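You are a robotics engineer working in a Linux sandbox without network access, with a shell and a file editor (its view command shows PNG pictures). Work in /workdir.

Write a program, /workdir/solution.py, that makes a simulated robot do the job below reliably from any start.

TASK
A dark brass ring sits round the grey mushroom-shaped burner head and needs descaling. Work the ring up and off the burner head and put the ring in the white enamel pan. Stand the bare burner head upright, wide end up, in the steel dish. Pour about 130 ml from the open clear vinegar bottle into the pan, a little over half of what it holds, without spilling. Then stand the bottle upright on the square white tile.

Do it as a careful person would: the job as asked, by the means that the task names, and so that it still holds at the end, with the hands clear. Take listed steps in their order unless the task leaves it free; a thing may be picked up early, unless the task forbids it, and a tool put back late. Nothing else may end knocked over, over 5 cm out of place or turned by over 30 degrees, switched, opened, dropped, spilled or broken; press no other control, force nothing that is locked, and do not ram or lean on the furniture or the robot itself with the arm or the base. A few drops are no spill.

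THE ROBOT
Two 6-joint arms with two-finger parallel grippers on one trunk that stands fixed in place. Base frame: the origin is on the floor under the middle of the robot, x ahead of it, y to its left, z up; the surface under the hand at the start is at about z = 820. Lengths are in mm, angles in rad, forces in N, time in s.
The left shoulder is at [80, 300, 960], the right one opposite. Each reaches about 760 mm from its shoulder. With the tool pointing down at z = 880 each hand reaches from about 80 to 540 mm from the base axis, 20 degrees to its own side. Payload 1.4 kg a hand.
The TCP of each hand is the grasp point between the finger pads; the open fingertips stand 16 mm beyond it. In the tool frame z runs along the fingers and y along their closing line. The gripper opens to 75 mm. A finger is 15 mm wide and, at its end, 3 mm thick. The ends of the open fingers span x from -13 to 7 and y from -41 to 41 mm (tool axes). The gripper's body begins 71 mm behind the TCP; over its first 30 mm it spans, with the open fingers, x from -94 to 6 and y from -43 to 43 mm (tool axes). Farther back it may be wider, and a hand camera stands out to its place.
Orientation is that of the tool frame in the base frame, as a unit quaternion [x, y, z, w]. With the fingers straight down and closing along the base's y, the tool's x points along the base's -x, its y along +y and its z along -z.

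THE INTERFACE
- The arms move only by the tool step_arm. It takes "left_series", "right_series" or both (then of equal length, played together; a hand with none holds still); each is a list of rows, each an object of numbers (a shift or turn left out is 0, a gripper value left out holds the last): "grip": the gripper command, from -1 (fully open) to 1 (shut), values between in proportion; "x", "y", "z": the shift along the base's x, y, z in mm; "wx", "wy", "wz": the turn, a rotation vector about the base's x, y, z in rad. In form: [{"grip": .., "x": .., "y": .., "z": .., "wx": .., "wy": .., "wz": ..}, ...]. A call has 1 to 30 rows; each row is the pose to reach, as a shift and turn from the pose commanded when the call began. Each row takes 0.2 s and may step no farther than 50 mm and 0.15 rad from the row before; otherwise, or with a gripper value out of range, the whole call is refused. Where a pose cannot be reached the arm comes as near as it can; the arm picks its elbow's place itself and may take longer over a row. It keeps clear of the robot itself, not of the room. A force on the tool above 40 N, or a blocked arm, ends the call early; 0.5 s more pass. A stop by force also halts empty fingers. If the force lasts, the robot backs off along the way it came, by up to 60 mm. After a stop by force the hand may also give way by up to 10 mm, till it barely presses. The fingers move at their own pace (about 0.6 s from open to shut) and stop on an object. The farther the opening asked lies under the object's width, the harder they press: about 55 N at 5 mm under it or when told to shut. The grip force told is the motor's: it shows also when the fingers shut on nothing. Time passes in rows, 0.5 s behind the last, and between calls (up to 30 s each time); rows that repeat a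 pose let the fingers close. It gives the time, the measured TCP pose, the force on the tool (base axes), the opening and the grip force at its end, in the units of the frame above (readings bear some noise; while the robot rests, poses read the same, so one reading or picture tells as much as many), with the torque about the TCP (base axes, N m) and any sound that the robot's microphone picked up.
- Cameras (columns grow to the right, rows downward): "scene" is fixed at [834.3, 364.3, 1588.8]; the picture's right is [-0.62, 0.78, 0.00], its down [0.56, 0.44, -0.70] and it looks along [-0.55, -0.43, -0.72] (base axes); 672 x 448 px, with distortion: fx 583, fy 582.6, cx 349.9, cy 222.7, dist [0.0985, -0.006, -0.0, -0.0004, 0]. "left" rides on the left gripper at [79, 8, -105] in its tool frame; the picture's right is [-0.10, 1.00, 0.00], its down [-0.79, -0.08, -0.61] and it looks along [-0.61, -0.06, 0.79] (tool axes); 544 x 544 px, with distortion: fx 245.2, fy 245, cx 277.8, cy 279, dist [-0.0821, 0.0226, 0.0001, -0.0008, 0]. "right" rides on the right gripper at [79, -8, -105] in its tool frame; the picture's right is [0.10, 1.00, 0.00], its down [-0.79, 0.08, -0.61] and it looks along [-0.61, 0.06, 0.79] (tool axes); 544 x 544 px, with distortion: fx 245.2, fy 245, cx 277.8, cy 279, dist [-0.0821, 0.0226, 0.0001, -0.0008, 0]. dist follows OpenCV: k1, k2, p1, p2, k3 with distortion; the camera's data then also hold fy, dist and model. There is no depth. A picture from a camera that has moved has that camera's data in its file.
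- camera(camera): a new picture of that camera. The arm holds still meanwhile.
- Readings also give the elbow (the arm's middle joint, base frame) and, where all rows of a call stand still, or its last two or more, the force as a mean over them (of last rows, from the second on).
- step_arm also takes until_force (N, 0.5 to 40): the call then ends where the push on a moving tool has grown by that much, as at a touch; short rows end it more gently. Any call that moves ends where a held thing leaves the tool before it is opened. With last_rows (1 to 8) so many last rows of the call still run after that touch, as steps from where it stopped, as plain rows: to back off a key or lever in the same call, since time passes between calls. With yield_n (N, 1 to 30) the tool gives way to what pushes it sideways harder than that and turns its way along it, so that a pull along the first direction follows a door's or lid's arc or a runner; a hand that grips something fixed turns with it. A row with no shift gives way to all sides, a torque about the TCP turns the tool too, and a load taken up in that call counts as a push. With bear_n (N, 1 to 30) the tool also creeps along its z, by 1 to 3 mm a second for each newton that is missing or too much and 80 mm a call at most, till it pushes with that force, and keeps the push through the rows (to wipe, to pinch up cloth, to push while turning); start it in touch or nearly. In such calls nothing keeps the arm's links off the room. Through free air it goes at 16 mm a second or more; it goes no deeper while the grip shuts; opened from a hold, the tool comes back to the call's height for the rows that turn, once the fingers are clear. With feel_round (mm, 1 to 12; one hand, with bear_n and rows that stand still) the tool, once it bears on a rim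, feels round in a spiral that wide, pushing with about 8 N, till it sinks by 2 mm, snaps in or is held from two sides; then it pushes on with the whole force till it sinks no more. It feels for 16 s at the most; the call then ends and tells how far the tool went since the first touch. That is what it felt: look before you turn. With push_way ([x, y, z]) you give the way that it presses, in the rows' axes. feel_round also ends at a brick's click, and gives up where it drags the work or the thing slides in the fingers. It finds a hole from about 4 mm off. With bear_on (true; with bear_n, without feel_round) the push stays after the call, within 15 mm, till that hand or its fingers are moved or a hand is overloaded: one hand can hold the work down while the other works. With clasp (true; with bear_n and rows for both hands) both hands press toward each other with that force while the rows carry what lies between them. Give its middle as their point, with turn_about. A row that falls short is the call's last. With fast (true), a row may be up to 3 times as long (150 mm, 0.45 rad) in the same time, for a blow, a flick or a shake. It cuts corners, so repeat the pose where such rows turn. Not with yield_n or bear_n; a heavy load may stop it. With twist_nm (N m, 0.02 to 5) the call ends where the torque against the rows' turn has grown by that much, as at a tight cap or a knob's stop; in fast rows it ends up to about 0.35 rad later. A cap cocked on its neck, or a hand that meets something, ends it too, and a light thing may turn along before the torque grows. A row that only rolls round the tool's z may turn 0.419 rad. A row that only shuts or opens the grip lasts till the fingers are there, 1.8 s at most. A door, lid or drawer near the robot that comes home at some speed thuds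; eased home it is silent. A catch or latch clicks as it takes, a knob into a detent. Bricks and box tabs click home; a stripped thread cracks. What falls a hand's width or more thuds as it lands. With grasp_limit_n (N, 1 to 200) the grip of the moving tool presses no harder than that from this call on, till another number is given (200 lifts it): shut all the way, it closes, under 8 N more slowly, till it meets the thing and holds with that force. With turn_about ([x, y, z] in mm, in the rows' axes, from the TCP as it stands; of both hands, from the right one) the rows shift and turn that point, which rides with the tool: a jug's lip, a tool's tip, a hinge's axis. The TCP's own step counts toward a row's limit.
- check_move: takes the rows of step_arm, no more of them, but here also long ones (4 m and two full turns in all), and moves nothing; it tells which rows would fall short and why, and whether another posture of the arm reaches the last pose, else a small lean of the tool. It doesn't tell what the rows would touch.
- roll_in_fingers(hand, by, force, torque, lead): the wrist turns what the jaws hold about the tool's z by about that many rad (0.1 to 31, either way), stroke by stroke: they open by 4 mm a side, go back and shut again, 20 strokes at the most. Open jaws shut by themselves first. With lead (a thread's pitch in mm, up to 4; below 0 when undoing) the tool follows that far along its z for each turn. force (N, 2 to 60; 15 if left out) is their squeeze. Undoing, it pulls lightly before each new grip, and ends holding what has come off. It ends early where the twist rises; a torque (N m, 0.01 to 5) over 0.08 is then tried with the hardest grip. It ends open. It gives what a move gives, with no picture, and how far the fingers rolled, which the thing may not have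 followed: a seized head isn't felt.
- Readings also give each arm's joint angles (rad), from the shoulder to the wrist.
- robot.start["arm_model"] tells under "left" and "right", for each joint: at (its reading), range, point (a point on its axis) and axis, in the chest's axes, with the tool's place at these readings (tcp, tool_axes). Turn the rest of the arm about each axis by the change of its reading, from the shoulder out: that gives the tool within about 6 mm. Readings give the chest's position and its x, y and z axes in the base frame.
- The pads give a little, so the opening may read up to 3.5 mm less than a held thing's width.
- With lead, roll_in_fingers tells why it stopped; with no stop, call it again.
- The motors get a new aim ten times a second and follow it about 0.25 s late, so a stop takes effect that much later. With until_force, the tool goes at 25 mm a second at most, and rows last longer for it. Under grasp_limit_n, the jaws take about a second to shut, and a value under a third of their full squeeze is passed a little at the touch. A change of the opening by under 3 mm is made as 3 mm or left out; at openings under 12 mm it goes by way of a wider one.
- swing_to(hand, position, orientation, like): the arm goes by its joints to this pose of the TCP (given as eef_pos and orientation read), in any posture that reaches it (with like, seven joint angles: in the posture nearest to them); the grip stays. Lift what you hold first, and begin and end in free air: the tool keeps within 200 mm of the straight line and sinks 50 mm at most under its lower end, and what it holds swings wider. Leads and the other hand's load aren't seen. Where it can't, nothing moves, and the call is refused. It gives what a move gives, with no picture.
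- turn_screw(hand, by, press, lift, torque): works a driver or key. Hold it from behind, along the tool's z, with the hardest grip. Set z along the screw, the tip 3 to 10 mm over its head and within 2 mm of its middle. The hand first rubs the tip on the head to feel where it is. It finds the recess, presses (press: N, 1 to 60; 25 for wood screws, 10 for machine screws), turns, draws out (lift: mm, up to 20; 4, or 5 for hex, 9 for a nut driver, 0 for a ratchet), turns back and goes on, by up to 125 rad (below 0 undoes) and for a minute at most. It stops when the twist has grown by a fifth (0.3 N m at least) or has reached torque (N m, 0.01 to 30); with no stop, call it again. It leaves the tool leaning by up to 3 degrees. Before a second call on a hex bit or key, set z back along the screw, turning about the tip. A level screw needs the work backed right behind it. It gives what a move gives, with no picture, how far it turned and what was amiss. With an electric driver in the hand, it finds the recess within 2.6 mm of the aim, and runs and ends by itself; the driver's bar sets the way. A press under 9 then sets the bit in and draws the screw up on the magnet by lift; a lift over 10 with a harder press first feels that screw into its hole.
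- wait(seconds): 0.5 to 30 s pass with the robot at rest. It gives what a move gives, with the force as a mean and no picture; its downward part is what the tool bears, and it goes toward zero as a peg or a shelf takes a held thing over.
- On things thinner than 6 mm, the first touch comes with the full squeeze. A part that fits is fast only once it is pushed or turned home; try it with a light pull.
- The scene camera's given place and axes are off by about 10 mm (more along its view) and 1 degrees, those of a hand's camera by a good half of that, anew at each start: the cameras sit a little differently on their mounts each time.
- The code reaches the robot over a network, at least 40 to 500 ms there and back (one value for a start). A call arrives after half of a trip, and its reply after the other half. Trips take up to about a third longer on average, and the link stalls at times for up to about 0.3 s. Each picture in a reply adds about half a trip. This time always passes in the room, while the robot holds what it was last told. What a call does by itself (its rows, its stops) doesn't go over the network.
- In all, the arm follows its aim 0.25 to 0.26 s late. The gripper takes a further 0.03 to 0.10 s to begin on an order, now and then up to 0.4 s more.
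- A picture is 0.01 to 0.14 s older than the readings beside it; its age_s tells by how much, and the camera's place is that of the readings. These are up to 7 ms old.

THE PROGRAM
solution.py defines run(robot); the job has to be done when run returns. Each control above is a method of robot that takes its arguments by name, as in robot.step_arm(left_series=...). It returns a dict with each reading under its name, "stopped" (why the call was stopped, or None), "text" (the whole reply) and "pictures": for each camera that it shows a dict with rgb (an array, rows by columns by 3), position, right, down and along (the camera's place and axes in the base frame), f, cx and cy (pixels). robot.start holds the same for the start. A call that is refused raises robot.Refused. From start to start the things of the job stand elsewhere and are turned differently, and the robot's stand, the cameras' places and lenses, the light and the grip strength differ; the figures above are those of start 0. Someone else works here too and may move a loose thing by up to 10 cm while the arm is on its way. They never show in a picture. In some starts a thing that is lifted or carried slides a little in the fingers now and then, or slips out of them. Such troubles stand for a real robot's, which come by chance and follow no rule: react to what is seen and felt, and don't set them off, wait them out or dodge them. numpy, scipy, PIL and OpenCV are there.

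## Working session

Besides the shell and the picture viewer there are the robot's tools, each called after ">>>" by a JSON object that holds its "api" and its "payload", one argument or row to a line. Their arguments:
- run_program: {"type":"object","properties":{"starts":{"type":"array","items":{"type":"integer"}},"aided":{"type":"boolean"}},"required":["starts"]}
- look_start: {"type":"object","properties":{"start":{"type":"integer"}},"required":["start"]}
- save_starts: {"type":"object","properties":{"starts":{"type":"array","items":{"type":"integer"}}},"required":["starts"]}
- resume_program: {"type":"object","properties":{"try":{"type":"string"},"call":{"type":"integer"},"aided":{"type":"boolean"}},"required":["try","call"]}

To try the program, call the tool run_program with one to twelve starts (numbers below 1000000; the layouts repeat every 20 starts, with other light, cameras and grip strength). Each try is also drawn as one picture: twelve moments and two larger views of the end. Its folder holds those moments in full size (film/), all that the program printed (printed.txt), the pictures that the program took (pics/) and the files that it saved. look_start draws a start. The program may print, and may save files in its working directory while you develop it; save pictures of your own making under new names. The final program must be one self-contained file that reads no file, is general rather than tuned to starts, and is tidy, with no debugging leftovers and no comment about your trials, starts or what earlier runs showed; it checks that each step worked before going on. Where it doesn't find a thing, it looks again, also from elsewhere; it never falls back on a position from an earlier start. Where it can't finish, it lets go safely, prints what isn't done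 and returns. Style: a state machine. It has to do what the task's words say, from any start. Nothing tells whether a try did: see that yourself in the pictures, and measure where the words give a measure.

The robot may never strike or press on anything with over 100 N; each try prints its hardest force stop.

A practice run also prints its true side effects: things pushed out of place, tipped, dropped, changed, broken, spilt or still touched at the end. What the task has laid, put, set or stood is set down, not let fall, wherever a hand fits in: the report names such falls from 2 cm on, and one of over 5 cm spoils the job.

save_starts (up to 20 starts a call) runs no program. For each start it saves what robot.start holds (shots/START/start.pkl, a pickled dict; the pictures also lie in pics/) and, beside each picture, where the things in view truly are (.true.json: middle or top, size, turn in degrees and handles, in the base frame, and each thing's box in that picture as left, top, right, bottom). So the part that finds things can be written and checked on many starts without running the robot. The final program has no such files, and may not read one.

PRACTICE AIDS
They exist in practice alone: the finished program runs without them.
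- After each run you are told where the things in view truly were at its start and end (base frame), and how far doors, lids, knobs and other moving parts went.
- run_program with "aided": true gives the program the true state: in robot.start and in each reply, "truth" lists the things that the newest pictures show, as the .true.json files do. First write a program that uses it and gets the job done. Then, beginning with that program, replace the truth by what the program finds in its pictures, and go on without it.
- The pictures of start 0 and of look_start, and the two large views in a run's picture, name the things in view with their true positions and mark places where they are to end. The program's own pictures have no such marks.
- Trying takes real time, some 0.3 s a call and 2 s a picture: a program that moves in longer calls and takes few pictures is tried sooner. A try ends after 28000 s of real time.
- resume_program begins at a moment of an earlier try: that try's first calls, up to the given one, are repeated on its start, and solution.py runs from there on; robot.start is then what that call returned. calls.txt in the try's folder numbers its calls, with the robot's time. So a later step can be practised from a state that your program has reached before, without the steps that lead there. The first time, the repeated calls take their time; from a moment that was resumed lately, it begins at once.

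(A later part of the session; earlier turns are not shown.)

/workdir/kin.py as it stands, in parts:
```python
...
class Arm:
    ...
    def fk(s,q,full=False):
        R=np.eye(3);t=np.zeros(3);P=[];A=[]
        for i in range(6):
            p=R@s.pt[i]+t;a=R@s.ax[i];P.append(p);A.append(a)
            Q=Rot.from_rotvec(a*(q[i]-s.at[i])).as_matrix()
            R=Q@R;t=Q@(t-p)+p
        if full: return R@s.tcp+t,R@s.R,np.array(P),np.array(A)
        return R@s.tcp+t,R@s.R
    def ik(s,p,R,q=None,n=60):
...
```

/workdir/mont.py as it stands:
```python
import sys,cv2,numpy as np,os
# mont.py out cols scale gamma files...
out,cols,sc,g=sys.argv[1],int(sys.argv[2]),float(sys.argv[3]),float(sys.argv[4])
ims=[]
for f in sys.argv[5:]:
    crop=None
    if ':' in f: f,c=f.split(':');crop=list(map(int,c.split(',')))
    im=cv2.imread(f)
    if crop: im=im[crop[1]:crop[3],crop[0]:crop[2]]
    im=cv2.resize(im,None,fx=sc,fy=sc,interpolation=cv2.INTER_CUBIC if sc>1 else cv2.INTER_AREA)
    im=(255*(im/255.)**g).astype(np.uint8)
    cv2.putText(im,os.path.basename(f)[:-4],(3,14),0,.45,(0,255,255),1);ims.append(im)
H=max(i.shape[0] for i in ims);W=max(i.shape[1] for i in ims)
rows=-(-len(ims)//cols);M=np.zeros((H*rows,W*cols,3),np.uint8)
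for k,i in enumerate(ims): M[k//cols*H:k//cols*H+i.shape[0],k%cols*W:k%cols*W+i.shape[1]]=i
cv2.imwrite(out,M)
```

>>> {"api": "run_program", "payload": {
  "starts": [1,3,6,12],
  "aided": true
}}

```text
start 1: the program ran to its end; ended at 115 s after 93 calls; force stops 0; side effects: none; picture: runs/004_start1/film.png
truly, at the start (base frame, mm): brass collar middle [500.0, 0.0, 837.0], turned -90.0 degrees; enamel soaking pan middle [630.0, 10.0, 848.0], turned -90.0 degrees; stove burner head middle [500.0, 0.0, 845.0], turned -90.0 degrees; steel parts dish middle [564.0, 201.0, 841.0], turned 173.0 degrees; vinegar bottle middle [571.0, -153.0, 907.0], turned 160.0 degrees; glue drip tile middle [453.0, -113.0, 823.0], turned 99.0 degrees; vinegar bottle cap middle [560.0, -250.0, 827.0], turned -90.0 degrees; vice jaw middle [418.0, 480.0, 890.0], slid to 0.0 (shut 0.0, open 80.0); vice screw bar middle [343.0, 480.0, 866.0], turned to 0.0 degrees (shut 0.0, open 200.0); half-inch spanner middle [742.0, 170.0, 823.0], turned 1.0 degrees; three-eighths spanner middle [742.0, 120.0, 823.0], turned -6.0 degrees; pressure lantern middle [790.0, -350.0, 1052.0], turned -90.0 degrees; plywood work stand middle [800.0, -369.0, 852.0], turned -84.0 degrees; lantern bail middle [820.0, -392.0, 1003.0], turned to -0.0 degrees (shut 0.0, open 160.0)
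truly, at the end (base frame, mm): brass collar middle [500.0, 0.0, 837.0], turned -90.0 degrees; enamel soaking pan middle [630.0, 10.0, 848.0], turned -90.0 degrees; stove burner head middle [500.0, 0.0, 845.0], turned -90.0 degrees; steel parts dish middle [564.0, 201.0, 841.0], turned 173.0 degrees; vinegar bottle middle [571.0, -153.0, 907.0], turned 160.0 degrees; glue drip tile middle [453.0, -113.0, 823.0], turned 99.0 degrees; vice jaw middle [418.0, 480.0, 890.0], slid to 0.0 (shut 0.0, open 80.0); vice screw bar middle [343.0, 480.0, 866.0], turned to 0.0 degrees (shut 0.0, open 200.0); vinegar bottle cap middle [560.0, -250.0, 827.0], turned -90.0 degrees; filler cap middle [713.0, -353.0, 968.0], turned -90.0 degrees; looped generator tube middle [780.0, -354.0, 1069.0], turned -90.0 degrees; lantern mantle middle [801.0, -326.0, 1089.0], turned -90.0 degrees; lantern mantle middle [801.0, -369.0, 1088.0], turned -90.0 degrees
truly, parts that move: vice jaw slides from 0 (shut) to 80 (open) mm: 0 at the start, 0 to 0 on the way, 0 at the end; vice screw bar turns from 0 (shut) to 200 (open) degrees: 0 at the start, 0 to 0 on the way, 0 at the end; lantern bail turns from 0 (shut) to 160 (open) degrees: -0 at the start, -0 to -0 on the way, -0 at the end; left mantle holder turns from 0 (shut) to 8 (open) degrees: 0 at the start, 0 to 0 on the way, 0 at the end; generator jam nut turns from 0 (shut) to 1440 (open) degrees: 0 at the start, 0 to 0 on the way, 0 at the end

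start 3: the program ran to its end; ended at 123 s after 93 calls; force stops 0; side effects: none; picture: runs/004_start3/film.png
truly, at the start (base frame, mm): brass collar middle [550.0, 0.0, 837.0], turned -90.0 degrees; enamel soaking pan middle [680.0, 10.0, 848.0], turned -90.0 degrees; stove burner head middle [550.0, 0.0, 845.0], turned -90.0 degrees; steel parts dish middle [494.0, 136.0, 841.0], turned 10.0 degrees; vinegar bottle middle [580.0, -161.0, 907.0], turned -160.0 degrees; glue drip tile middle [468.0, -185.0, 823.0], turned 103.0 degrees; vice screw bar middle [393.0, 480.0, 866.0], turned to 0.0 degrees (shut 0.0, open 200.0); vice jaw middle [468.0, 480.0, 890.0], slid to 0.0 (shut 0.0, open 80.0); vinegar bottle cap middle [610.0, -250.0, 827.0], turned -90.0 degrees; filler cap middle [763.0, -353.0, 968.0], turned -90.0 degrees; half-inch spanner middle [792.0, 170.0, 823.0], turned 1.0 degrees; three-eighths spanner middle [792.0, 120.0, 823.0], turned -6.0 degrees
truly, at the end (base frame, mm): brass collar middle [550.0, 0.0, 837.0], turned -90.0 degrees; enamel soaking pan middle [680.0, 10.0, 848.0], turned -90.0 degrees; stove burner head middle [550.0, 0.0, 845.0], turned -90.0 degrees; steel parts dish middle [494.0, 136.0, 841.0], turned 10.0 degrees; vinegar bottle middle [580.0, -161.0, 907.0], turned -160.0 degrees; glue drip tile middle [468.0, -185.0, 823.0], turned 103.0 degrees; vice screw bar middle [393.0, 480.0, 866.0], turned to 0.0 degrees (shut 0.0, open 200.0); vice jaw middle [468.0, 480.0, 890.0], slid to 0.0 (shut 0.0, open 80.0); vinegar bottle cap middle [610.0, -250.0, 827.0], turned -90.0 degrees; filler cap middle [763.0, -353.0, 968.0], turned -90.0 degrees
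truly, parts that move: vice screw bar turns from 0 (shut) to 200 (open) degrees: 0 at the start, 0 to 0 on the way, 0 at the end; vice jaw slides from 0 (shut) to 80 (open) mm: 0 at the start, 0 to 0 on the way, 0 at the end; left mantle holder turns from 0 (shut) to 8 (open) degrees: 0 at the start, 0 to 0 on the way, 0 at the end; generator jam nut turns from 0 (shut) to 1440 (open) degrees: 0 at the start, 0 to 0 on the way, 0 at the end

start 6: the program ran to its end; ended at 117 s after 93 calls; force stops 0; side effects: none; picture: runs/004_start6/film.png
truly, at the start (base frame, mm): brass collar middle [500.0, 50.0, 837.0], turned -90.0 degrees; enamel soaking pan middle [630.0, 60.0, 848.0], turned -90.0 degrees; stove burner head middle [500.0, 50.0, 845.0], turned -90.0 degrees; steel parts dish middle [530.0, 220.0, 841.0], turned -90.0 degrees; vinegar bottle middle [580.0, -111.0, 907.0], turned 6.0 degrees; glue drip tile middle [421.0, -173.0, 823.0], turned -138.0 degrees; vinegar bottle cap middle [560.0, -200.0, 827.0], turned -90.0 degrees; vice jaw middle [418.0, 530.0, 890.0], slid to 0.0 (shut 0.0, open 80.0); vice screw bar middle [343.0, 530.0, 866.0], turned to 0.0 degrees (shut 0.0, open 200.0); filler cap middle [713.0, -303.0, 968.0], turned -90.0 degrees; half-inch spanner middle [742.0, 220.0, 823.0], turned 1.0 degrees; three-eighths spanner middle [742.0, 170.0, 823.0], turned -6.0 degrees; plywood work stand middle [800.0, -319.0, 852.0], turned -84.0 degrees; pressure lantern middle [790.0, -300.0, 1052.0], turned -90.0 degrees; brass hand pump middle [680.0, -630.0, 830.0], turned 90.0 degrees
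truly, at the end (base frame, mm): brass collar middle [500.0, 50.0, 837.0], turned -90.0 degrees; enamel soaking pan middle [630.0, 60.0, 848.0], turned -90.0 degrees; stove burner head middle [500.0, 50.0, 845.0], turned -90.0 degrees; steel parts dish middle [530.0, 220.0, 841.0], turned -90.0 degrees; vinegar bottle middle [580.0, -111.0, 907.0], turned 6.0 degrees; glue drip tile middle [421.0, -173.0, 823.0], turned -138.0 degrees; vice jaw middle [418.0, 530.0, 890.0], slid to 0.0 (shut 0.0, open 80.0); vice screw bar middle [343.0, 530.0, 866.0], turned to 0.0 degrees (shut 0.0, open 200.0); vinegar bottle cap middle [560.0, -200.0, 827.0], turned -90.0 degrees; filler cap middle [713.0, -303.0, 968.0], turned -90.0 degrees; looped generator tube middle [780.0, -304.0, 1069.0], turned -90.0 degrees; lantern mantle middle [801.0, -319.0, 1088.0], turned -90.0 degrees; lantern mantle middle [801.0, -276.0, 1089.0], turned -90.0 degrees
truly, parts that move: vice jaw slides from 0 (shut) to 80 (open) mm: 0 at the start, 0 to 0 on the way, 0 at the end; vice screw bar turns from 0 (shut) to 200 (open) degrees: 0 at the start, 0 to 0 on the way, 0 at the end; generator jam nut turns from 0 (shut) to 1440 (open) degrees: 0 at the start, 0 to 0 on the way, 0 at the end; left mantle holder turns from 0 (shut) to 8 (open) degrees: 0 at the start, 0 to 0 on the way, 0 at the end; right mantle holder turns from 0 (shut) to 8 (open) degrees: -0 at the start, -0 to -0 on the way, -0 at the end

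start 12: the program ran to its end; ended at 128 s after 93 calls; force stops 0; side effects: none; picture: runs/004_start12/film.png
truly, at the start (base frame, mm): brass collar middle [450.0, 0.0, 837.0], turned -90.0 degrees; enamel soaking pan middle [580.0, 10.0, 848.0], turned -90.0 degrees; stove burner head middle [450.0, 0.0, 845.0], turned -90.0 degrees; steel parts dish middle [480.0, 199.0, 841.0], turned -104.0 degrees; vinegar bottle middle [523.0, -168.0, 907.0], turned -87.0 degrees; glue drip tile middle [367.0, -210.0, 823.0], turned -172.0 degrees; vinegar bottle cap middle [510.0, -250.0, 827.0], turned -90.0 degrees; vice jaw middle [368.0, 480.0, 890.0], slid to 0.0 (shut 0.0, open 80.0); vice screw bar middle [293.0, 480.0, 866.0], turned to 0.0 degrees (shut 0.0, open 200.0); filler cap middle [663.0, -353.0, 968.0], turned -90.0 degrees; half-inch spanner middle [692.0, 170.0, 823.0], turned 1.0 degrees; three-eighths spanner middle [692.0, 120.0, 823.0], turned -6.0 degrees; pressure lantern middle [740.0, -350.0, 1052.0], turned -90.0 degrees; plywood work stand middle [750.0, -369.0, 852.0], turned -84.0 degrees; fuel valve wheel middle [754.0, -426.0, 989.0], turned to 0.0 degrees (shut 0.0, open 180.0); lantern bail middle [770.0, -392.0, 1003.0], turned to -0.0 degrees (shut 0.0, open 160.0)
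truly, at the end (base frame, mm): brass collar middle [450.0, 0.0, 837.0], turned -90.0 degrees; enamel soaking pan middle [580.0, 10.0, 848.0], turned -90.0 degrees; stove burner head middle [450.0, 0.0, 845.0], turned -90.0 degrees; steel parts dish middle [480.0, 199.0, 841.0], turned -104.0 degrees; vinegar bottle middle [523.0, -168.0, 907.0], turned -87.0 degrees; glue drip tile middle [367.0, -210.0, 823.0], turned -172.0 degrees; vice jaw middle [368.0, 480.0, 890.0], slid to 0.0 (shut 0.0, open 80.0); vinegar bottle cap middle [510.0, -250.0, 827.0], turned -90.0 degrees; vice screw bar middle [293.0, 480.0, 866.0], turned to 0.0 degrees (shut 0.0, open 200.0); filler cap middle [663.0, -353.0, 968.0], turned -90.0 degrees; looped generator tube middle [730.0, -354.0, 1069.0], turned -90.0 degrees; lantern mantle middle [751.0, -326.0, 1089.0], turned -90.0 degrees; lantern mantle middle [751.0, -369.0, 1088.0], turned -90.0 degrees; pressure lantern middle [740.0, -350.0, 1052.0], turned -90.0 degrees; fuel valve wheel middle [754.0, -426.0, 989.0], turned to 0.0 degrees (shut 0.0, open 180.0); lantern bail middle [770.0, -392.0, 1003.0], turned to -0.0 degrees (shut 0.0, open 160.0)
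truly, parts that move: vice jaw slides from 0 (shut) to 80 (open) mm: 0 at the start, 0 to 0 on the way, 0 at the end; vice screw bar turns from 0 (shut) to 200 (open) degrees: 0 at the start, 0 to 0 on the way, 0 at the end; fuel valve wheel turns from 0 (shut) to 180 (open) degrees: 0 at the start, 0 to 0 on the way, 0 at the end; lantern bail turns from 0 (shut) to 160 (open) degrees: -0 at the start, -0 to -0 on the way, -0 at the end; left mantle holder turns from 0 (shut) to 8 (open) degrees: 0 at the start, 0 to 0 on the way, 0 at the end; generator jam nut turns from 0 (shut) to 1440 (open) degrees: 0 at the start, 0 to 0 on the way, 0 at the end; right mantle holder turns from 0 (shut) to 8 (open) degrees: -0 at the start, -0 to -0 on the way, -0 at the end
```

```bash
cd /workdir; cat > ana2.py <<'E'
import pickle
from kin import *
np.set_printoptions(precision=2,suppress=True,linewidth=160)
for s in (1,3,6,12):
    rec,st,tr=pickle.load(open(f'runs/004_start{s}/rec.pkl','rb'))
    for h in ('left','right'):
        a=Arm(st['arm_model'][h],st['chest position']);E=[];S=[];qp=None;fe=[];F=[]
        for hh,p,R,rep in rec:
            if hh!=h:continue
            q=np.array(rep[h+'_joint angles'])[a.k];qc,e=a.ik(p,R,q)
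            fe.append(np.linalg.norm(a.fk(q)[0]-rep[h+'_eef_pos']))
            if qp is not None and e<.5:
                E.append(np.degrees(qc-q));S.append(np.degrees(q-qp))
                p0,R0,P,A=a.fk(q,True);J=np.vstack([np.cross(A,p0-P).T/1000,A.T]);F.append(J.T@np.r_[rep[h+'_force'],rep[h+'_torque']])
            qp=q
        E=np.array(E);S=np.array(S);F=np.array(F)
        up=np.array([np.median(E[S[:,j]>.3,j]) for j in range(6)]);dn=np.array([np.median(E[S[:,j]<-.3,j]) for j in range(6)])
        sd=np.array([np.std(E[S[:,j]>.3,j]) for j in range(6)])
        k=np.array([np.polyfit(np.radians(E[:,j]),F[:,j],1)[0] for j in range(6)])
        print(s,h,'band',(up-dn)/2,'bias',(up+dn)/2,'sd',sd,'k',k.round(),'fk err %.1f'%max(fe))
        if s==1 and h=='left':
            for e,m in list(zip(E,S))[1:24:2]:print('   ',m,e)
E
python3 ana2.py;  python3 -c "
import pickle,cv2,os
L=pickle.load(open('runs/004_start6/log.pkl','rb'))
os.system('rm v/p/*')
for i,(t,c,r,l) in enumerate(L): cv2.imwrite('v/p/%02d_%s_%s.png'%(i,t.replace(' ','_'),c[0]),r['pictures'][c]['rgb'][:,:,::-1])
"; P=v/p;  python3 mont.py v/a.png 4 0.62 0.8 $P/{01,02,04,05,10,11,13,15,18,19,20,21}_*.png
```

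```text
1 left band [0.2  0.39 0.3  0.35 0.29 0.24] bias [ 0.02  0.06 -0.12 -0.18  0.02  0.03] sd [0.11 0.19 0.32 0.2  0.25 0.24] k [ -42.   23. -170.  -32.   10.   -5.] fk err 0.8
    [17.7   6.42 -4.87 -0.46 -6.3  -9.74] [ 0.14  0.21 -0.41 -0.53 -0.42 -0.1 ]
    [-19.19  12.2   -9.51  -0.8  -16.04 -17.42] [-0.    0.65 -0.47  0.02 -0.38 -0.21]
    [  6.82   9.11 -21.66  37.93   8.65  14.78] [ 0.18  0.71 -0.84  0.44  0.32  0.25]
    [ -6.3  -12.89  -8.82  42.    -4.87  45.21] [-0.21 -0.41 -0.38  0.23 -0.25  0.2 ]
    [-0.23  0.    0.    0.   -0.34  0.  ] [-0.03 -0.36  0.39  0.1  -0.02 -0.21]
    [0. 0. 0. 0. 0. 0.] [-0.03 -0.19  0.22  0.1  -0.13 -0.21]
    [-2.41  0.4  -0.86  1.32 -2.52 -0.8 ] [-0.15  0.2  -0.35  0.07 -0.1  -0.01]
    [ 0.92 -1.26  1.09 -0.11  1.03  0.  ] [ 0.05 -0.32  0.29  0.39  0.13  0.15]
    [ 4.53 -3.5   2.69 -0.29  2.01  4.53] [ 0.28 -0.34  0.4   0.14  0.57  0.45]
    [ 3.21 -0.06  0.11 -0.69  2.12  1.78] [ 0.27 -0.09 -0.11 -0.55  0.29  0.19]
    [-2.52  0.97 -1.49  0.63 -2.29 -1.83] [-0.12  0.29 -0.36  0.02 -0.31  0.  ]
    [-0.8  -0.17  2.18 -1.89 -1.49 -0.69] [-0.25 -0.42  0.2  -0.41 -0.27 -0.1 ]
1 right band [0.22 0.41 0.4  0.34 0.3  0.24] bias [-0.05  0.02 -0.16 -0.   -0.05 -0.09] sd [0.09 0.21 0.17 0.26 0.12 0.1 ] k [-69.  16. -93.  28.  12. -12.] fk err 0.8
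3 left band [0.2  0.43 0.39 0.4  0.36 0.3 ] bias [ 0.04 -0.   -0.17  0.05 -0.03  0.07] sd [0.1  0.21 0.32 0.31 0.31 0.22] k [ -34.   22. -120.   -0.    7.  -11.] fk err 0.7
3 right band [0.2  0.44 0.43 0.37 0.41 0.28] bias [-0.07  0.   -0.06 -0.11 -0.13 -0.09] sd [0.09 0.12 0.15 0.12 0.17 0.15] k [ -52.    7. -133.   40.    3.   -9.] fk err 0.9
6 left band [0.26 0.44 0.46 0.43 0.41 0.33] bias [-0.04  0.05 -0.08 -0.14 -0.02 -0.02] sd [0.06 0.21 0.32 0.31 0.31 0.21] k [ -52.   18. -109.   21.   11.  -10.] fk err 0.9
6 right band [0.25 0.42 0.39 0.37 0.19 0.25] bias [-0.05 -0.06 -0.06 -0.   -0.07  0.04] sd [0.16 0.1  0.17 0.09 0.2  0.13] k [ -51.   21. -126.   72.    5.   -9.] fk err 0.8
12 left band [0.18 0.32 0.41 0.34 0.26 0.21] bias [-0.02 -0.04 -0.02 -0.08  0.   -0.02] sd [0.09 0.13 0.2  0.15 0.19 0.12] k [ -43.    9. -125.   15.   10.  -10.] fk err 0.9
12 right band [0.21 0.45 0.37 0.29 0.36 0.24] bias [ 0.03 -0.02 -0.1  -0.01  0.09  0.1 ] sd [0.11 0.17 0.12 0.08 0.13 0.16] k [ -71.   27. -145.   69.    9.   -8.] fk err 0.8
```

View /workdir/v/a.png

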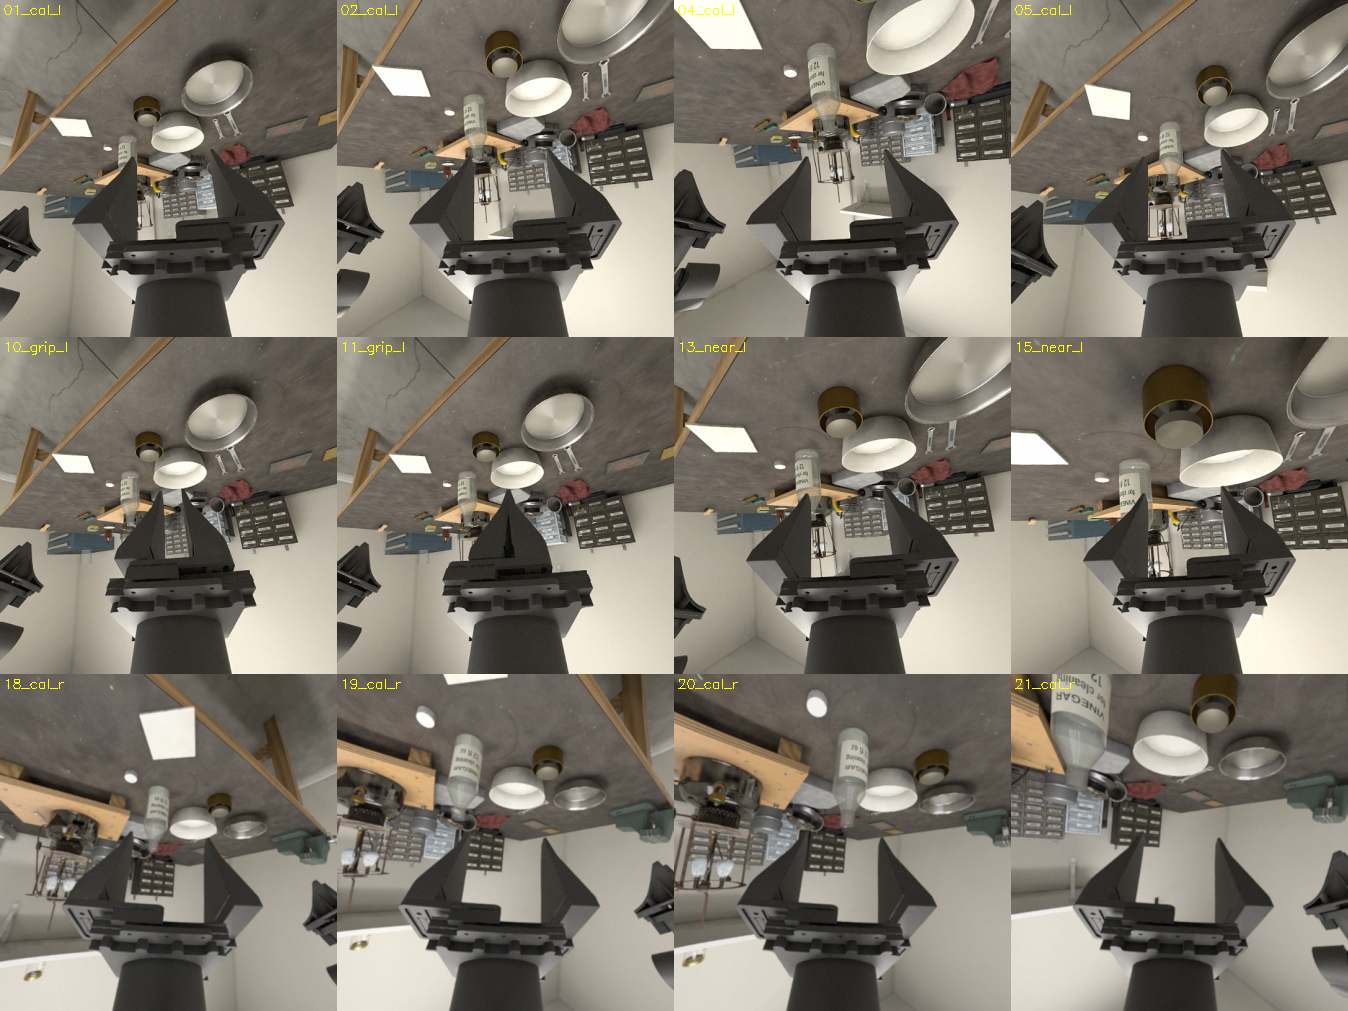

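```bash
cd /workdir
cat > vis.py <<'E'
import numpy as np, cv2
from scipy.spatial.transform import Rotation as Rot
from scipy.ndimage import gaussian_filter1d
TABLE=820.
def turn(w): return Rot.from_rotvec(w).as_matrix()
def rotvec(R): return Rot.from_matrix(R).as_rotvec()
def unit(v): return v/np.maximum(np.linalg.norm(v,axis=-1,keepdims=True),1e-9)
PARTS={'pan':[[(70.,0.),(80.,55.)]],'dish':[[(60.,0.),(73.,42.)]],'ring':[[(33.5,0.),(33.5,35.)]],
 'head':[[(18.,0.),(18.,5.)],[(8.,5.),(8.,38.)],[(24.,38.),(24.,50.)]],
 'bottle':[[(26.,0.),(31.,6.),(31.,122.),(12.,155.)],[(12.,155.),(12.,175.)]]}
# weights: brighter, yellower, greener, any edge
CUE={'pan':(1,0,0,0),'tile':(1,0,0,0),'ring':(0,1,0,0),'dish':(0,0,0,1),'head':(0,0,.3,.7),'bottle':(0,0,.4,.6)}
class Thing:
    def __init__(s,name,p,R=None):
        s.name=name;s.p=np.array(p,float);s.R=np.eye(3) if R is None else R
    def outline(s,eye,step=4.):
        """local points, tangents, outward dirs, tag"""
        e=(eye-s.p)@s.R;out=[]
        if s.name=='tile':
            t=np.arange(-40,41,step)
            for k in range(4):
                Q=turn([0,0,k*np.pi/2]);P=np.c_[np.full(len(t),45.),t,np.full(len(t),6.)]@Q.T
                out.append((P,np.tile(Q[:,1],(len(t),1)),np.tile(Q[:,0],(len(t),1)),np.tile([0,k,0,0],(len(t),1))))
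            return [np.vstack(x) for x in zip(*out)]
        D,phi=np.hypot(e[0],e[1]),np.arctan2(e[1],e[0])
        for pi,prof in enumerate(PARTS[s.name]):
            lim=[-9 if e[2]<prof[0][1] else 9]
            for k,((r0,z0),(r1,z1)) in enumerate(zip(prof,prof[1:])):
                c=(r0+(r1-r0)/(z1-z0)*(e[2]-z0))/max(D,1);lim.append(c)
                n=int((z1-z0)/step)
                if abs(c)<1 and n>0:
                    f=(np.arange(n)+.5)/n
                    for a in (phi+np.arccos(c),phi-np.arccos(c)):
                        o=np.array([np.cos(a),np.sin(a),0]);A=o*r0+[0,0,z0];B=o*r1+[0,0,z1]
                        out.append((A+np.outer(f,B-A),np.tile(unit(B-A),(n,1)),np.tile(o,(n,1)),np.c_[np.full(n,pi),np.full(n,k),f,np.ones(n)]))
            lim.append(-9 if e[2]>prof[-1][1] else 9)
            for k,(r,z) in enumerate(prof):
                a=np.arange(0,2*np.pi,step/r);c=np.cos(a-phi);lo,hi=c>lim[k],c>lim[k+1]
                keep=lo^hi
                if k==len(prof)-1 and s.name in('pan','dish','head'): keep=lo|hi
                if s.name=='head' and pi==1 or s.name=='bottle' and z==PARTS['bottle'][1][0][1]: continue
                a=a[keep];n=len(a);o=np.c_[np.cos(a),np.sin(a),np.zeros(n)]
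                sl=np.where(lo[keep],1.,-1.)*(lo^hi)[keep]
                out.append((o*r+[0,0,z],np.cross([0,0,1],o),o+np.outer(sl,[0,0,1.])*(1 if k in(0,len(prof)-1) else 0)*.0+_face(o,sl,k,prof,e,r,z),np.c_[np.full(n,pi),np.full(n,k),np.zeros(n),(lo^hi)[keep]*1.]))
        return [np.vstack(x) for x in zip(*out)]
    def world(s,P): return P@s.R.T+s.p
    def hides(s,P,eye,margin=0.):
        hid=np.zeros(len(P),bool)
        if s.name=='tile': return hid
        P=(P-s.p)@s.R;d=(eye-s.p)@s.R-P
        dz=np.where(abs(d[:,2])<1e-6,1e-6,d[:,2])
        near=-(P[:,:2]*d[:,:2]).sum(1)/np.maximum((d[:,:2]**2).sum(1),1e-9)
        for prof in PARTS[s.name]:
            r,z=np.array(prof).T
            ta,tb=(z[0]-P[:,2])/dz,(z[-1]-P[:,2])/dz
            lo,hi=np.maximum(np.minimum(ta,tb),0),np.minimum(np.maximum(ta,tb),1)
            Q=P+d*np.clip(near,lo,hi)[:,None]
            h=(lo<hi)&(np.hypot(Q[:,0],Q[:,1])<np.interp(Q[:,2],z,r)+margin)
            if s.name in('pan','dish'):
                within=np.hypot(P[:,0],P[:,1])<r[0];Q=P+d*tb[:,None]
                h=np.where(within,(P[:,2]<z[-1])&((tb<0)|(np.hypot(Q[:,0],Q[:,1])>r[-1]-2-margin)),h)
            hid|=h
        return hid
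def _face(o,sl,k,prof,e,r,z):
    # outward: for a silhouette, the direction square to both the sight line and the tangent
    v=unit(e-(o*r+[0,0,z]));t=np.cross([0,0,1],o);n=unit(np.cross(t,v))
    zc=(prof[0][1]+prof[-1][1])/2
    away=o*r+[0,0,z-zc]
    n*=np.sign((n*away).sum(1))[:,None]
    return (n-o)*(sl!=0)[:,None]
class View:
    def __init__(s,pic):
        s.rgb=pic['rgb'];s.p=np.array(pic['position'],float)
        s.R=Rot.from_matrix(np.c_[pic['right'],pic['down'],pic['along']]).as_matrix()
        s.f=np.array([pic['f'],pic.get('fy',pic['f'])]);s.c=np.array([pic['cx'],pic['cy']]);s.dist=np.array(pic['dist'],float)
        s.img=cv2.GaussianBlur(s.rgb.astype(np.float32)/255,(0,0),.7)
        s.free=np.zeros(s.rgb.shape[:2],bool);s.free[4:-4,4:-4]=True
        lg=np.log(s.img+.08);r,g,b=lg[...,0],lg[...,1],lg[...,2]
        s.feat=np.dstack([(r+g+b)/3,(r+g)/2-b,g-r]);s._maps={}
    def maps(s,blur):
        if not s._maps:
            out=[];J=0
            for k,(sg,g0) in enumerate(((.6,.07),(1.,.05),(1.5,.012))):
                c=cv2.GaussianBlur(s.feat[...,k],(0,0),sg);g=(cv2.Sobel(c,cv2.CV_32F,1,0)+1j*cv2.Sobel(c,cv2.CV_32F,0,1))/8
                u=g/np.sqrt(abs(g)**2+g0**2);out+=[-u.real,-u.imag]
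                if k==0: J=g*g/(abs(g)**2+.025**2)
            s._maps[0]=np.dstack(out+[J.real,J.imag]).astype(np.float32)*s.free[...,None]
        if blur not in s._maps:
            m=s._maps[0];s._maps[blur]=np.dstack([cv2.GaussianBlur(m[...,k:k+4].copy(),(0,0),blur) for k in(0,4)])
        return s._maps[blur]
    def pixels(s,q):
        z=np.maximum(q[...,2],1.);x=np.clip(q[...,0]/z,-2,2);y=np.clip(q[...,1]/z,-2,2)
        k1,k2,p1,p2,k3=s.dist;r=x*x+y*y;g=1+r*(k1+r*(k2+r*k3))
        return np.stack([x*g+2*p1*x*y+p2*(r+2*x*x),y*g+p1*(r+2*y*y)+2*p2*x*y],-1)*s.f+s.c
    def project(s,P): return s.pixels((P-s.p)@s.R)
    def at(s,img,uv):
        h,w=img.shape[:2];return img[np.clip(np.rint(uv[...,1]).astype(int),0,h-1),np.clip(np.rint(uv[...,0]).astype(int),0,w-1)]
    def sample(s,img,uv):
        u=uv.reshape(-1,uv.shape[-2],2).astype(np.float32)
        return cv2.remap(img,u[...,0],u[...,1],cv2.INTER_LINEAR,borderMode=cv2.BORDER_REPLICATE).reshape(uv.shape[:-1]+img.shape[2:])
    def edges(s,th,others=(),px=4.,clip=True):
        """local points, image normals, tags of the part of a thing's outline that shows"""
        step=max(2.,px*np.linalg.norm(th.p-s.p)/s.f[0])
        L,T,O,tag=th.outline(s.p,step);P=th.world(L);uv=s.project(P)
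        t=unit(s.project(th.world(L+.3*T))-uv);n=np.c_[t[:,1],-t[:,0]]
        n*=np.where((n*(s.project(th.world(L+.3*O))-uv)).sum(1)<0,-1,1)[:,None]
        ok=s.at(s.free,uv) if clip else np.ones(len(P),bool)
        for o in others:
            if o is not th: ok&=~o.hides(P,s.p,2.)
        if len(PARTS.get(th.name,()))>1: ok&=~th.hides(P+1.5*unit(O)@th.R.T,s.p,0)
        return L[ok],n[ok],tag[ok]
    def weights(s,name,n):
        a,b,c,d=CUE[name];return np.c_[a*n,b*n,c*n,d*(n[:,0]**2-n[:,1]**2),d*2*n[:,0]*n[:,1]].astype(np.float32)
    def match(s,name,uv,n,reach):
        """offset along n of the best edge, and its strength"""
        d=np.arange(-reach-3,reach+3.01,.5);t=np.c_[-n[:,1],n[:,0]]
        prof=sum(s.sample(s.img,uv[:,None]+d[:,None]*n[:,None]+k*t[:,None]) for k in(-1.5,0,1.5))/3
        g=gaussian_filter1d(prof,1.4,axis=1,order=1)*2
        level=prof.mean((1,2))[:,None]+.1
        if name in('pan','tile'): e=-g.mean(2)
        elif name=='ring':
            c=(prof[...,:2].mean(2)-prof[...,2])/(prof.mean(2)+.08);e=-gaussian_filter1d(c,1.4,axis=1,order=1)*2*level*.7
        else: e=np.sqrt((g**2).mean(2)+9*(g[...,1]-g[...,0])**2)
        e=e/level;peak=(e>=np.roll(e,1,1))&(e>np.roll(e,-1,1))&(abs(d)<=reach)&(e>0)
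        k=np.argmax(np.where(peak,np.sqrt(np.maximum(e,0))*np.exp(-.5*(d/reach)**2),-1),1);i=np.arange(len(k));k=np.clip(k,1,len(d)-2)
        a,b,c=e[i,k-1],e[i,k],e[i,k+1]
        return d[k]+.25*np.clip((a-c)/np.minimum(a-2*b+c,-1e-9),-1,1),np.where(peak[i,k],b,0)
def align(v,things,sr=.05,st=8.,rng=np.random.default_rng(0)):
    P,W=[],[]
    for th in things:
        L,n,_=v.edges(th,things,6.,clip=False)
        if len(L)>3: P.append(th.world(L));W.append(v.weights(th.name,n))
    P,W=np.vstack(P),np.vstack(W);q=(P-v.p)@v.R;sig=np.array([sr]*3+[st]*3)
    def score(X,blur):
        Q=np.einsum('snk,skj->snj',q-X[:,None,3:],turn(X[:,:3]))
        return np.einsum('snk,nk->s',v.at(v.maps(blur),v.pixels(Q)),W)/len(W)*np.exp(-.02*((X/sig)**2).sum(1))
    X=rng.normal(0,1,(3000,6))*sig*1.2
    for blur,k in((6,.25),(4,.15),(3,.1),(2,.06),(1.5,.04),(1,.02)):
        best=X[np.argsort(-score(X,blur))[:20]]
        X=np.repeat(best,30,0)
        d=rng.normal(0,1,X.shape)*sig*k;d[::30]=0
        d[:,3:]*=2;d[:,:3]+=np.cross(d[:,3:],np.median(q,0))/np.median((q**2).sum(1))
        X=X+d
    sc=score(X,1);x=X[np.argmax(sc)]
    v.p=v.p+v.R@x[3:];v.R=v.R@turn(x[:3]);return sc.max()
def refine(v,things,reaches=(6,4,3,2.5)):
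    for reach in reaches:
        P,N,U,Wt,tags=[],[],[],[],[]
        for th in things:
            L,n,tag=v.edges(th,things,3.)
            if len(L)<3: continue
            p=th.world(L);uv=v.project(p);d,e=v.match(th.name,uv,n,reach)
            P.append(p);N.append(n);U.append(uv+n*d[:,None]);Wt.append(e**2/(e**2+.03**2));tags+=[(th,L[i],tag[i]) for i in range(len(L))]
        P,N,U,Wt=map(np.concatenate,(P,N,U,Wt))
        for it in range(4):
            f=lambda x:((v.pixels((P-v.p-x[3:])@v.R@turn(x[:3]))-U)*N).sum(1)
            r=f(np.zeros(6));h=np.array([1e-4]*3+[.02]*3);J=np.stack([(f(np.eye(6)[k]*h)-r)/h[k] for k in range(6)],1)
            w=Wt/(1+(r/(reach/4))**2)
            H=J.T@(J*w[:,None]);x=-np.linalg.solve(H+np.diag([100]*3+[.01]*3),J.T@(w*r))
            v.p=v.p+x[3:];v.R=v.R@turn(x[:3])
    return dict(r=r,w=Wt,tags=tags,U=U,N=N,P=P,sd=np.sqrt(np.diag(np.linalg.inv(H+1e-6*np.eye(6)))))
def draw(v,things,sc=1):
    im=cv2.resize((255*(v.rgb[:,:,::-1]/255.)**.8).astype(np.uint8),None,fx=sc,fy=sc,interpolation=cv2.INTER_CUBIC)
    for th in things:
        L,n,_=v.edges(th,things,4.)
        for u in v.project(th.world(L)): cv2.circle(im,tuple(np.rint((u+.5)*sc-.5).astype(int)),0 if sc<2 else 1,(0,0,255),-1)
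    return im
NAMES={'brass collar':'ring','stove burner head':'head','enamel soaking pan':'pan','steel parts dish':'dish','vinegar bottle':'bottle','glue drip tile':'tile'}
def true_things(tr):
    return [Thing(n,[*tr[k]['centre'][:2],tr[k]['foot_top_z'][0]],turn([0,0,np.radians(tr[k]['yaw'])]) if n=='tile' else None) for k,n in NAMES.items() if k in tr]
def crude_mask(v):
    m=v.free.astype(np.uint8)
    for poly in([(200,222),(225,222),(225,350),(325,350),(325,222),(360,222),(490,360),(430,543),(110,543),(40,360)],): cv2.fillPoly(m,[np.array(poly)],0)
    v.free=m>0
E
cat > ana3.py <<'E'
import pickle,time
from vis import *
np.set_printoptions(precision=1,suppress=True,linewidth=160)
out=[];ims=[]
for s in (1,3,6,12):
    rec,st,tr=pickle.load(open(f'runs/004_start{s}/rec.pkl','rb'));L=pickle.load(open(f'runs/004_start{s}/log.pkl','rb'))
    T=true_things(tr)
    for i,(t,c,r,l) in enumerate(L):
        if t=='grip':continue
        v=View(r['pictures'][c]);p0,R0=v.p,v.R
        if c!='scene':crude_mask(v)
        t0=time.time();sc=align(v,T);res=refine(v,T)
        good=(abs(res['r'])<1)&(res['w']>.5)
        if s in(1,6):print(s,i,c,'%.2f'%sc,'inl %.2f'%good.mean(),'rot',np.degrees(rotvec(R0.T@v.R)),'t',(v.p-p0)@R0,'sd',np.degrees(res['sd'][:3]).max().round(2),res['sd'][3:].max().round(1),'%.1fs'%(time.time()-t0))
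        out.append((s,i,c,p0,R0,v.p,v.R,good.mean(),l))
        if (s,i) in((1,15),(3,2),(12,20),(6,21)): ims.append(draw(v,T,2)[:620,100:900])
pickle.dump(out,open('v/poses.pkl','wb'))
cv2.imwrite('v/a.png',np.vstack([np.hstack(ims[:2]),np.hstack(ims[2:])]))
E
python3 ana3.py
```

```text
1 0 scene 0.63 inl 0.60 rot [0.  0.4 0.3] t [ -2.6  -8.6 -13.9] sd 0.15 1.9 0.4s
1 1 left 0.62 inl 0.77 rot [-2.7  2.4  0.2] t [-7.   8.9  3.1] sd 0.15 1.2 0.3s
1 2 left 0.55 inl 0.71 rot [-3.   1.7 -0.4] t [-6.2  9.2  3.4] sd 0.13 0.8 0.3s
1 3 left 0.52 inl 0.64 rot [-2.9  1.5  0.3] t [-1.7  4.7  2.7] sd 0.11 0.7 0.4s
1 4 left 0.27 inl 0.66 rot [-2.7  1.5 -0.4] t [-6.6 11.5  4.7] sd 0.15 1.2 0.4s
1 5 left 0.59 inl 0.72 rot [-2.9  1.4 -1.2] t [-8.3  7.6  2.7] sd 0.14 0.9 0.3s
1 6 left 0.21 inl 0.66 rot [-3.5  1.5 -0.2] t [-2.   5.5  4.5] sd 0.16 0.8 0.4s
1 7 left 0.63 inl 0.69 rot [-2.9  0.6 -1. ] t [-6.7  7.5  1.9] sd 0.12 1.0 0.3s
1 8 left 0.62 inl 0.75 rot [-2.9  1.9  0.2] t [-5.5  8.5  3.8] sd 0.15 1.2 0.3s
1 13 left 0.51 inl 0.72 rot [-2.6  1.8 -0.2] t [-8.1 10.6  3. ] sd 0.09 0.5 0.4s
1 14 left 0.44 inl 0.67 rot [-2.7  1.7 -0.1] t [-8.9 10.6  2.6] sd 0.08 0.4 0.4s
1 15 left 0.37 inl 0.60 rot [-2.7  1.5 -0.1] t [-9.8  9.5  2.7] sd 0.07 0.2 0.6s
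1 16 left 0.39 inl 0.64 rot [-2.6  1.6 -0.1] t [-9.9  9.6  2.3] sd 0.08 0.3 0.5s
1 17 left 0.50 inl 0.69 rot [-2.6  1.8 -0.2] t [-8.  10.3  3.5] sd 0.09 0.5 0.4s
1 18 right 0.56 inl 0.74 rot [2.4 2.6 0.5] t [-7.4  6.4  6.6] sd 0.18 1.5 0.3s
1 19 right 0.55 inl 0.62 rot [ 3.8  2.5 -0.1] t [-8.5 10.6  6.8] sd 0.13 0.9 0.3s
1 20 right 0.56 inl 0.62 rot [2.1 2.4 1. ] t [-4.1  5.3  7.3] sd 0.11 0.7 0.3s
1 21 right 0.38 inl 0.60 rot [ 3.7  2.5 -0.1] t [-10.6   3.2   9. ] sd 0.1 0.6 0.4s
1 22 right 0.54 inl 0.66 rot [ 4.   1.9 -0.4] t [-9.5 11.2  6.8] sd 0.17 1.1 0.3s
1 23 right 0.21 inl 0.69 rot [ 4.1  2.8 -0.5] t [-14.    1.9  12.9] sd 0.15 0.6 0.4s
1 24 right 0.57 inl 0.67 rot [2.6 3.4 0.4] t [-8.   7.5  7.6] sd 0.16 1.2 0.3s
1 25 right 0.57 inl 0.71 rot [2.4 3.  0.4] t [-6.9  6.9  7.1] sd 0.19 1.6 0.3s
6 0 scene 0.57 inl 0.57 rot [-0.4 -0.3 -0. ] t [ 0.2 -7.9 11.8] sd 0.09 1.2 0.4s
6 1 left 0.60 inl 0.76 rot [-0.2  0.8  1.3] t [ 2.1  6.5 -6.9] sd 0.15 1.0 0.3s
6 2 left 0.56 inl 0.71 rot [0.1 0.9 1.3] t [-1.9 10.5 -7. ] sd 0.13 0.7 0.3s
6 3 left 0.51 inl 0.61 rot [-0.   1.   1.5] t [-4.3  5.1 -7.3] sd 0.12 0.6 0.3s
6 4 left 0.28 inl 0.73 rot [0.2 0.6 1. ] t [-0.5  9.2 -5.5] sd 0.19 1.2 0.4s
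6 5 left 0.59 inl 0.69 rot [-0.6  0.6  1. ] t [-1.7  7.1 -7.8] sd 0.16 1.0 0.3s
6 6 left 0.21 inl 0.71 rot [-0.3  0.4  0.5] t [-0.1  5.2 -8.1] sd 0.16 0.9 0.4s
6 7 left 0.64 inl 0.69 rot [-0.6  0.3  1.1] t [-2.2  6.4 -7.3] sd 0.11 0.8 0.3s
6 8 left 0.60 inl 0.74 rot [-0.2  0.6  1.3] t [ 0.7  6.7 -6.6] sd 0.15 1.0 0.3s
6 13 left 0.52 inl 0.69 rot [-0.2  0.9  1.2] t [-2.1  8.4 -7.6] sd 0.1 0.5 0.4s
6 14 left 0.45 inl 0.65 rot [-0.1  0.9  1.3] t [-3.1  8.3 -8. ] sd 0.08 0.4 0.4s
6 15 left 0.37 inl 0.61 rot [0.2 1.  1.3] t [-4.1  9.2 -8.1] sd 0.07 0.3 0.5s
6 16 left 0.36 inl 0.59 rot [0.1 1.  1.3] t [-3.7  8.1 -8. ] sd 0.08 0.3 0.5s
6 17 left 0.51 inl 0.68 rot [-0.2  0.8  1.2] t [-2.4  7.4 -7.2] sd 0.1 0.5 0.4s
6 18 right 0.56 inl 0.74 rot [ 0.7 -0.1  0.6] t [ -0.9  -0.2 -15.8] sd 0.16 1.3 0.3s
6 19 right 0.51 inl 0.70 rot [ 2.1 -1.2 -0.3] t [  8.3  11.  -14.6] sd 0.15 1.1 0.3s
6 20 right 0.47 inl 0.76 rot [ 2.1 -1.2 -0. ] t [  9.2  12.  -15.8] sd 0.14 0.9 0.3s
6 21 right 0.46 inl 0.59 rot [ 1.8 -0.5 -0.1] t [ 3.3  1.2 -9.8] sd 0.1 0.6 0.4s
6 22 right 0.53 inl 0.72 rot [ 1.6 -1.2 -0.1] t [  6.6   5.  -11.5] sd 0.14 1.0 0.3s
6 23 right 0.27 inl 0.61 rot [ 1.5 -1.  -0.8] t [  7.    1.7 -11.8] sd 0.14 0.6 0.4s
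6 24 right 0.51 inl 0.67 rot [1.1 0.4 0.9] t [ -3.9   3.5 -15.9] sd 0.18 1.5 0.3s
6 25 right 0.55 inl 0.74 rot [0.7 0.3 0.5] t [ -0.3   0.3 -15.2] sd 0.15 1.2 0.3s
```

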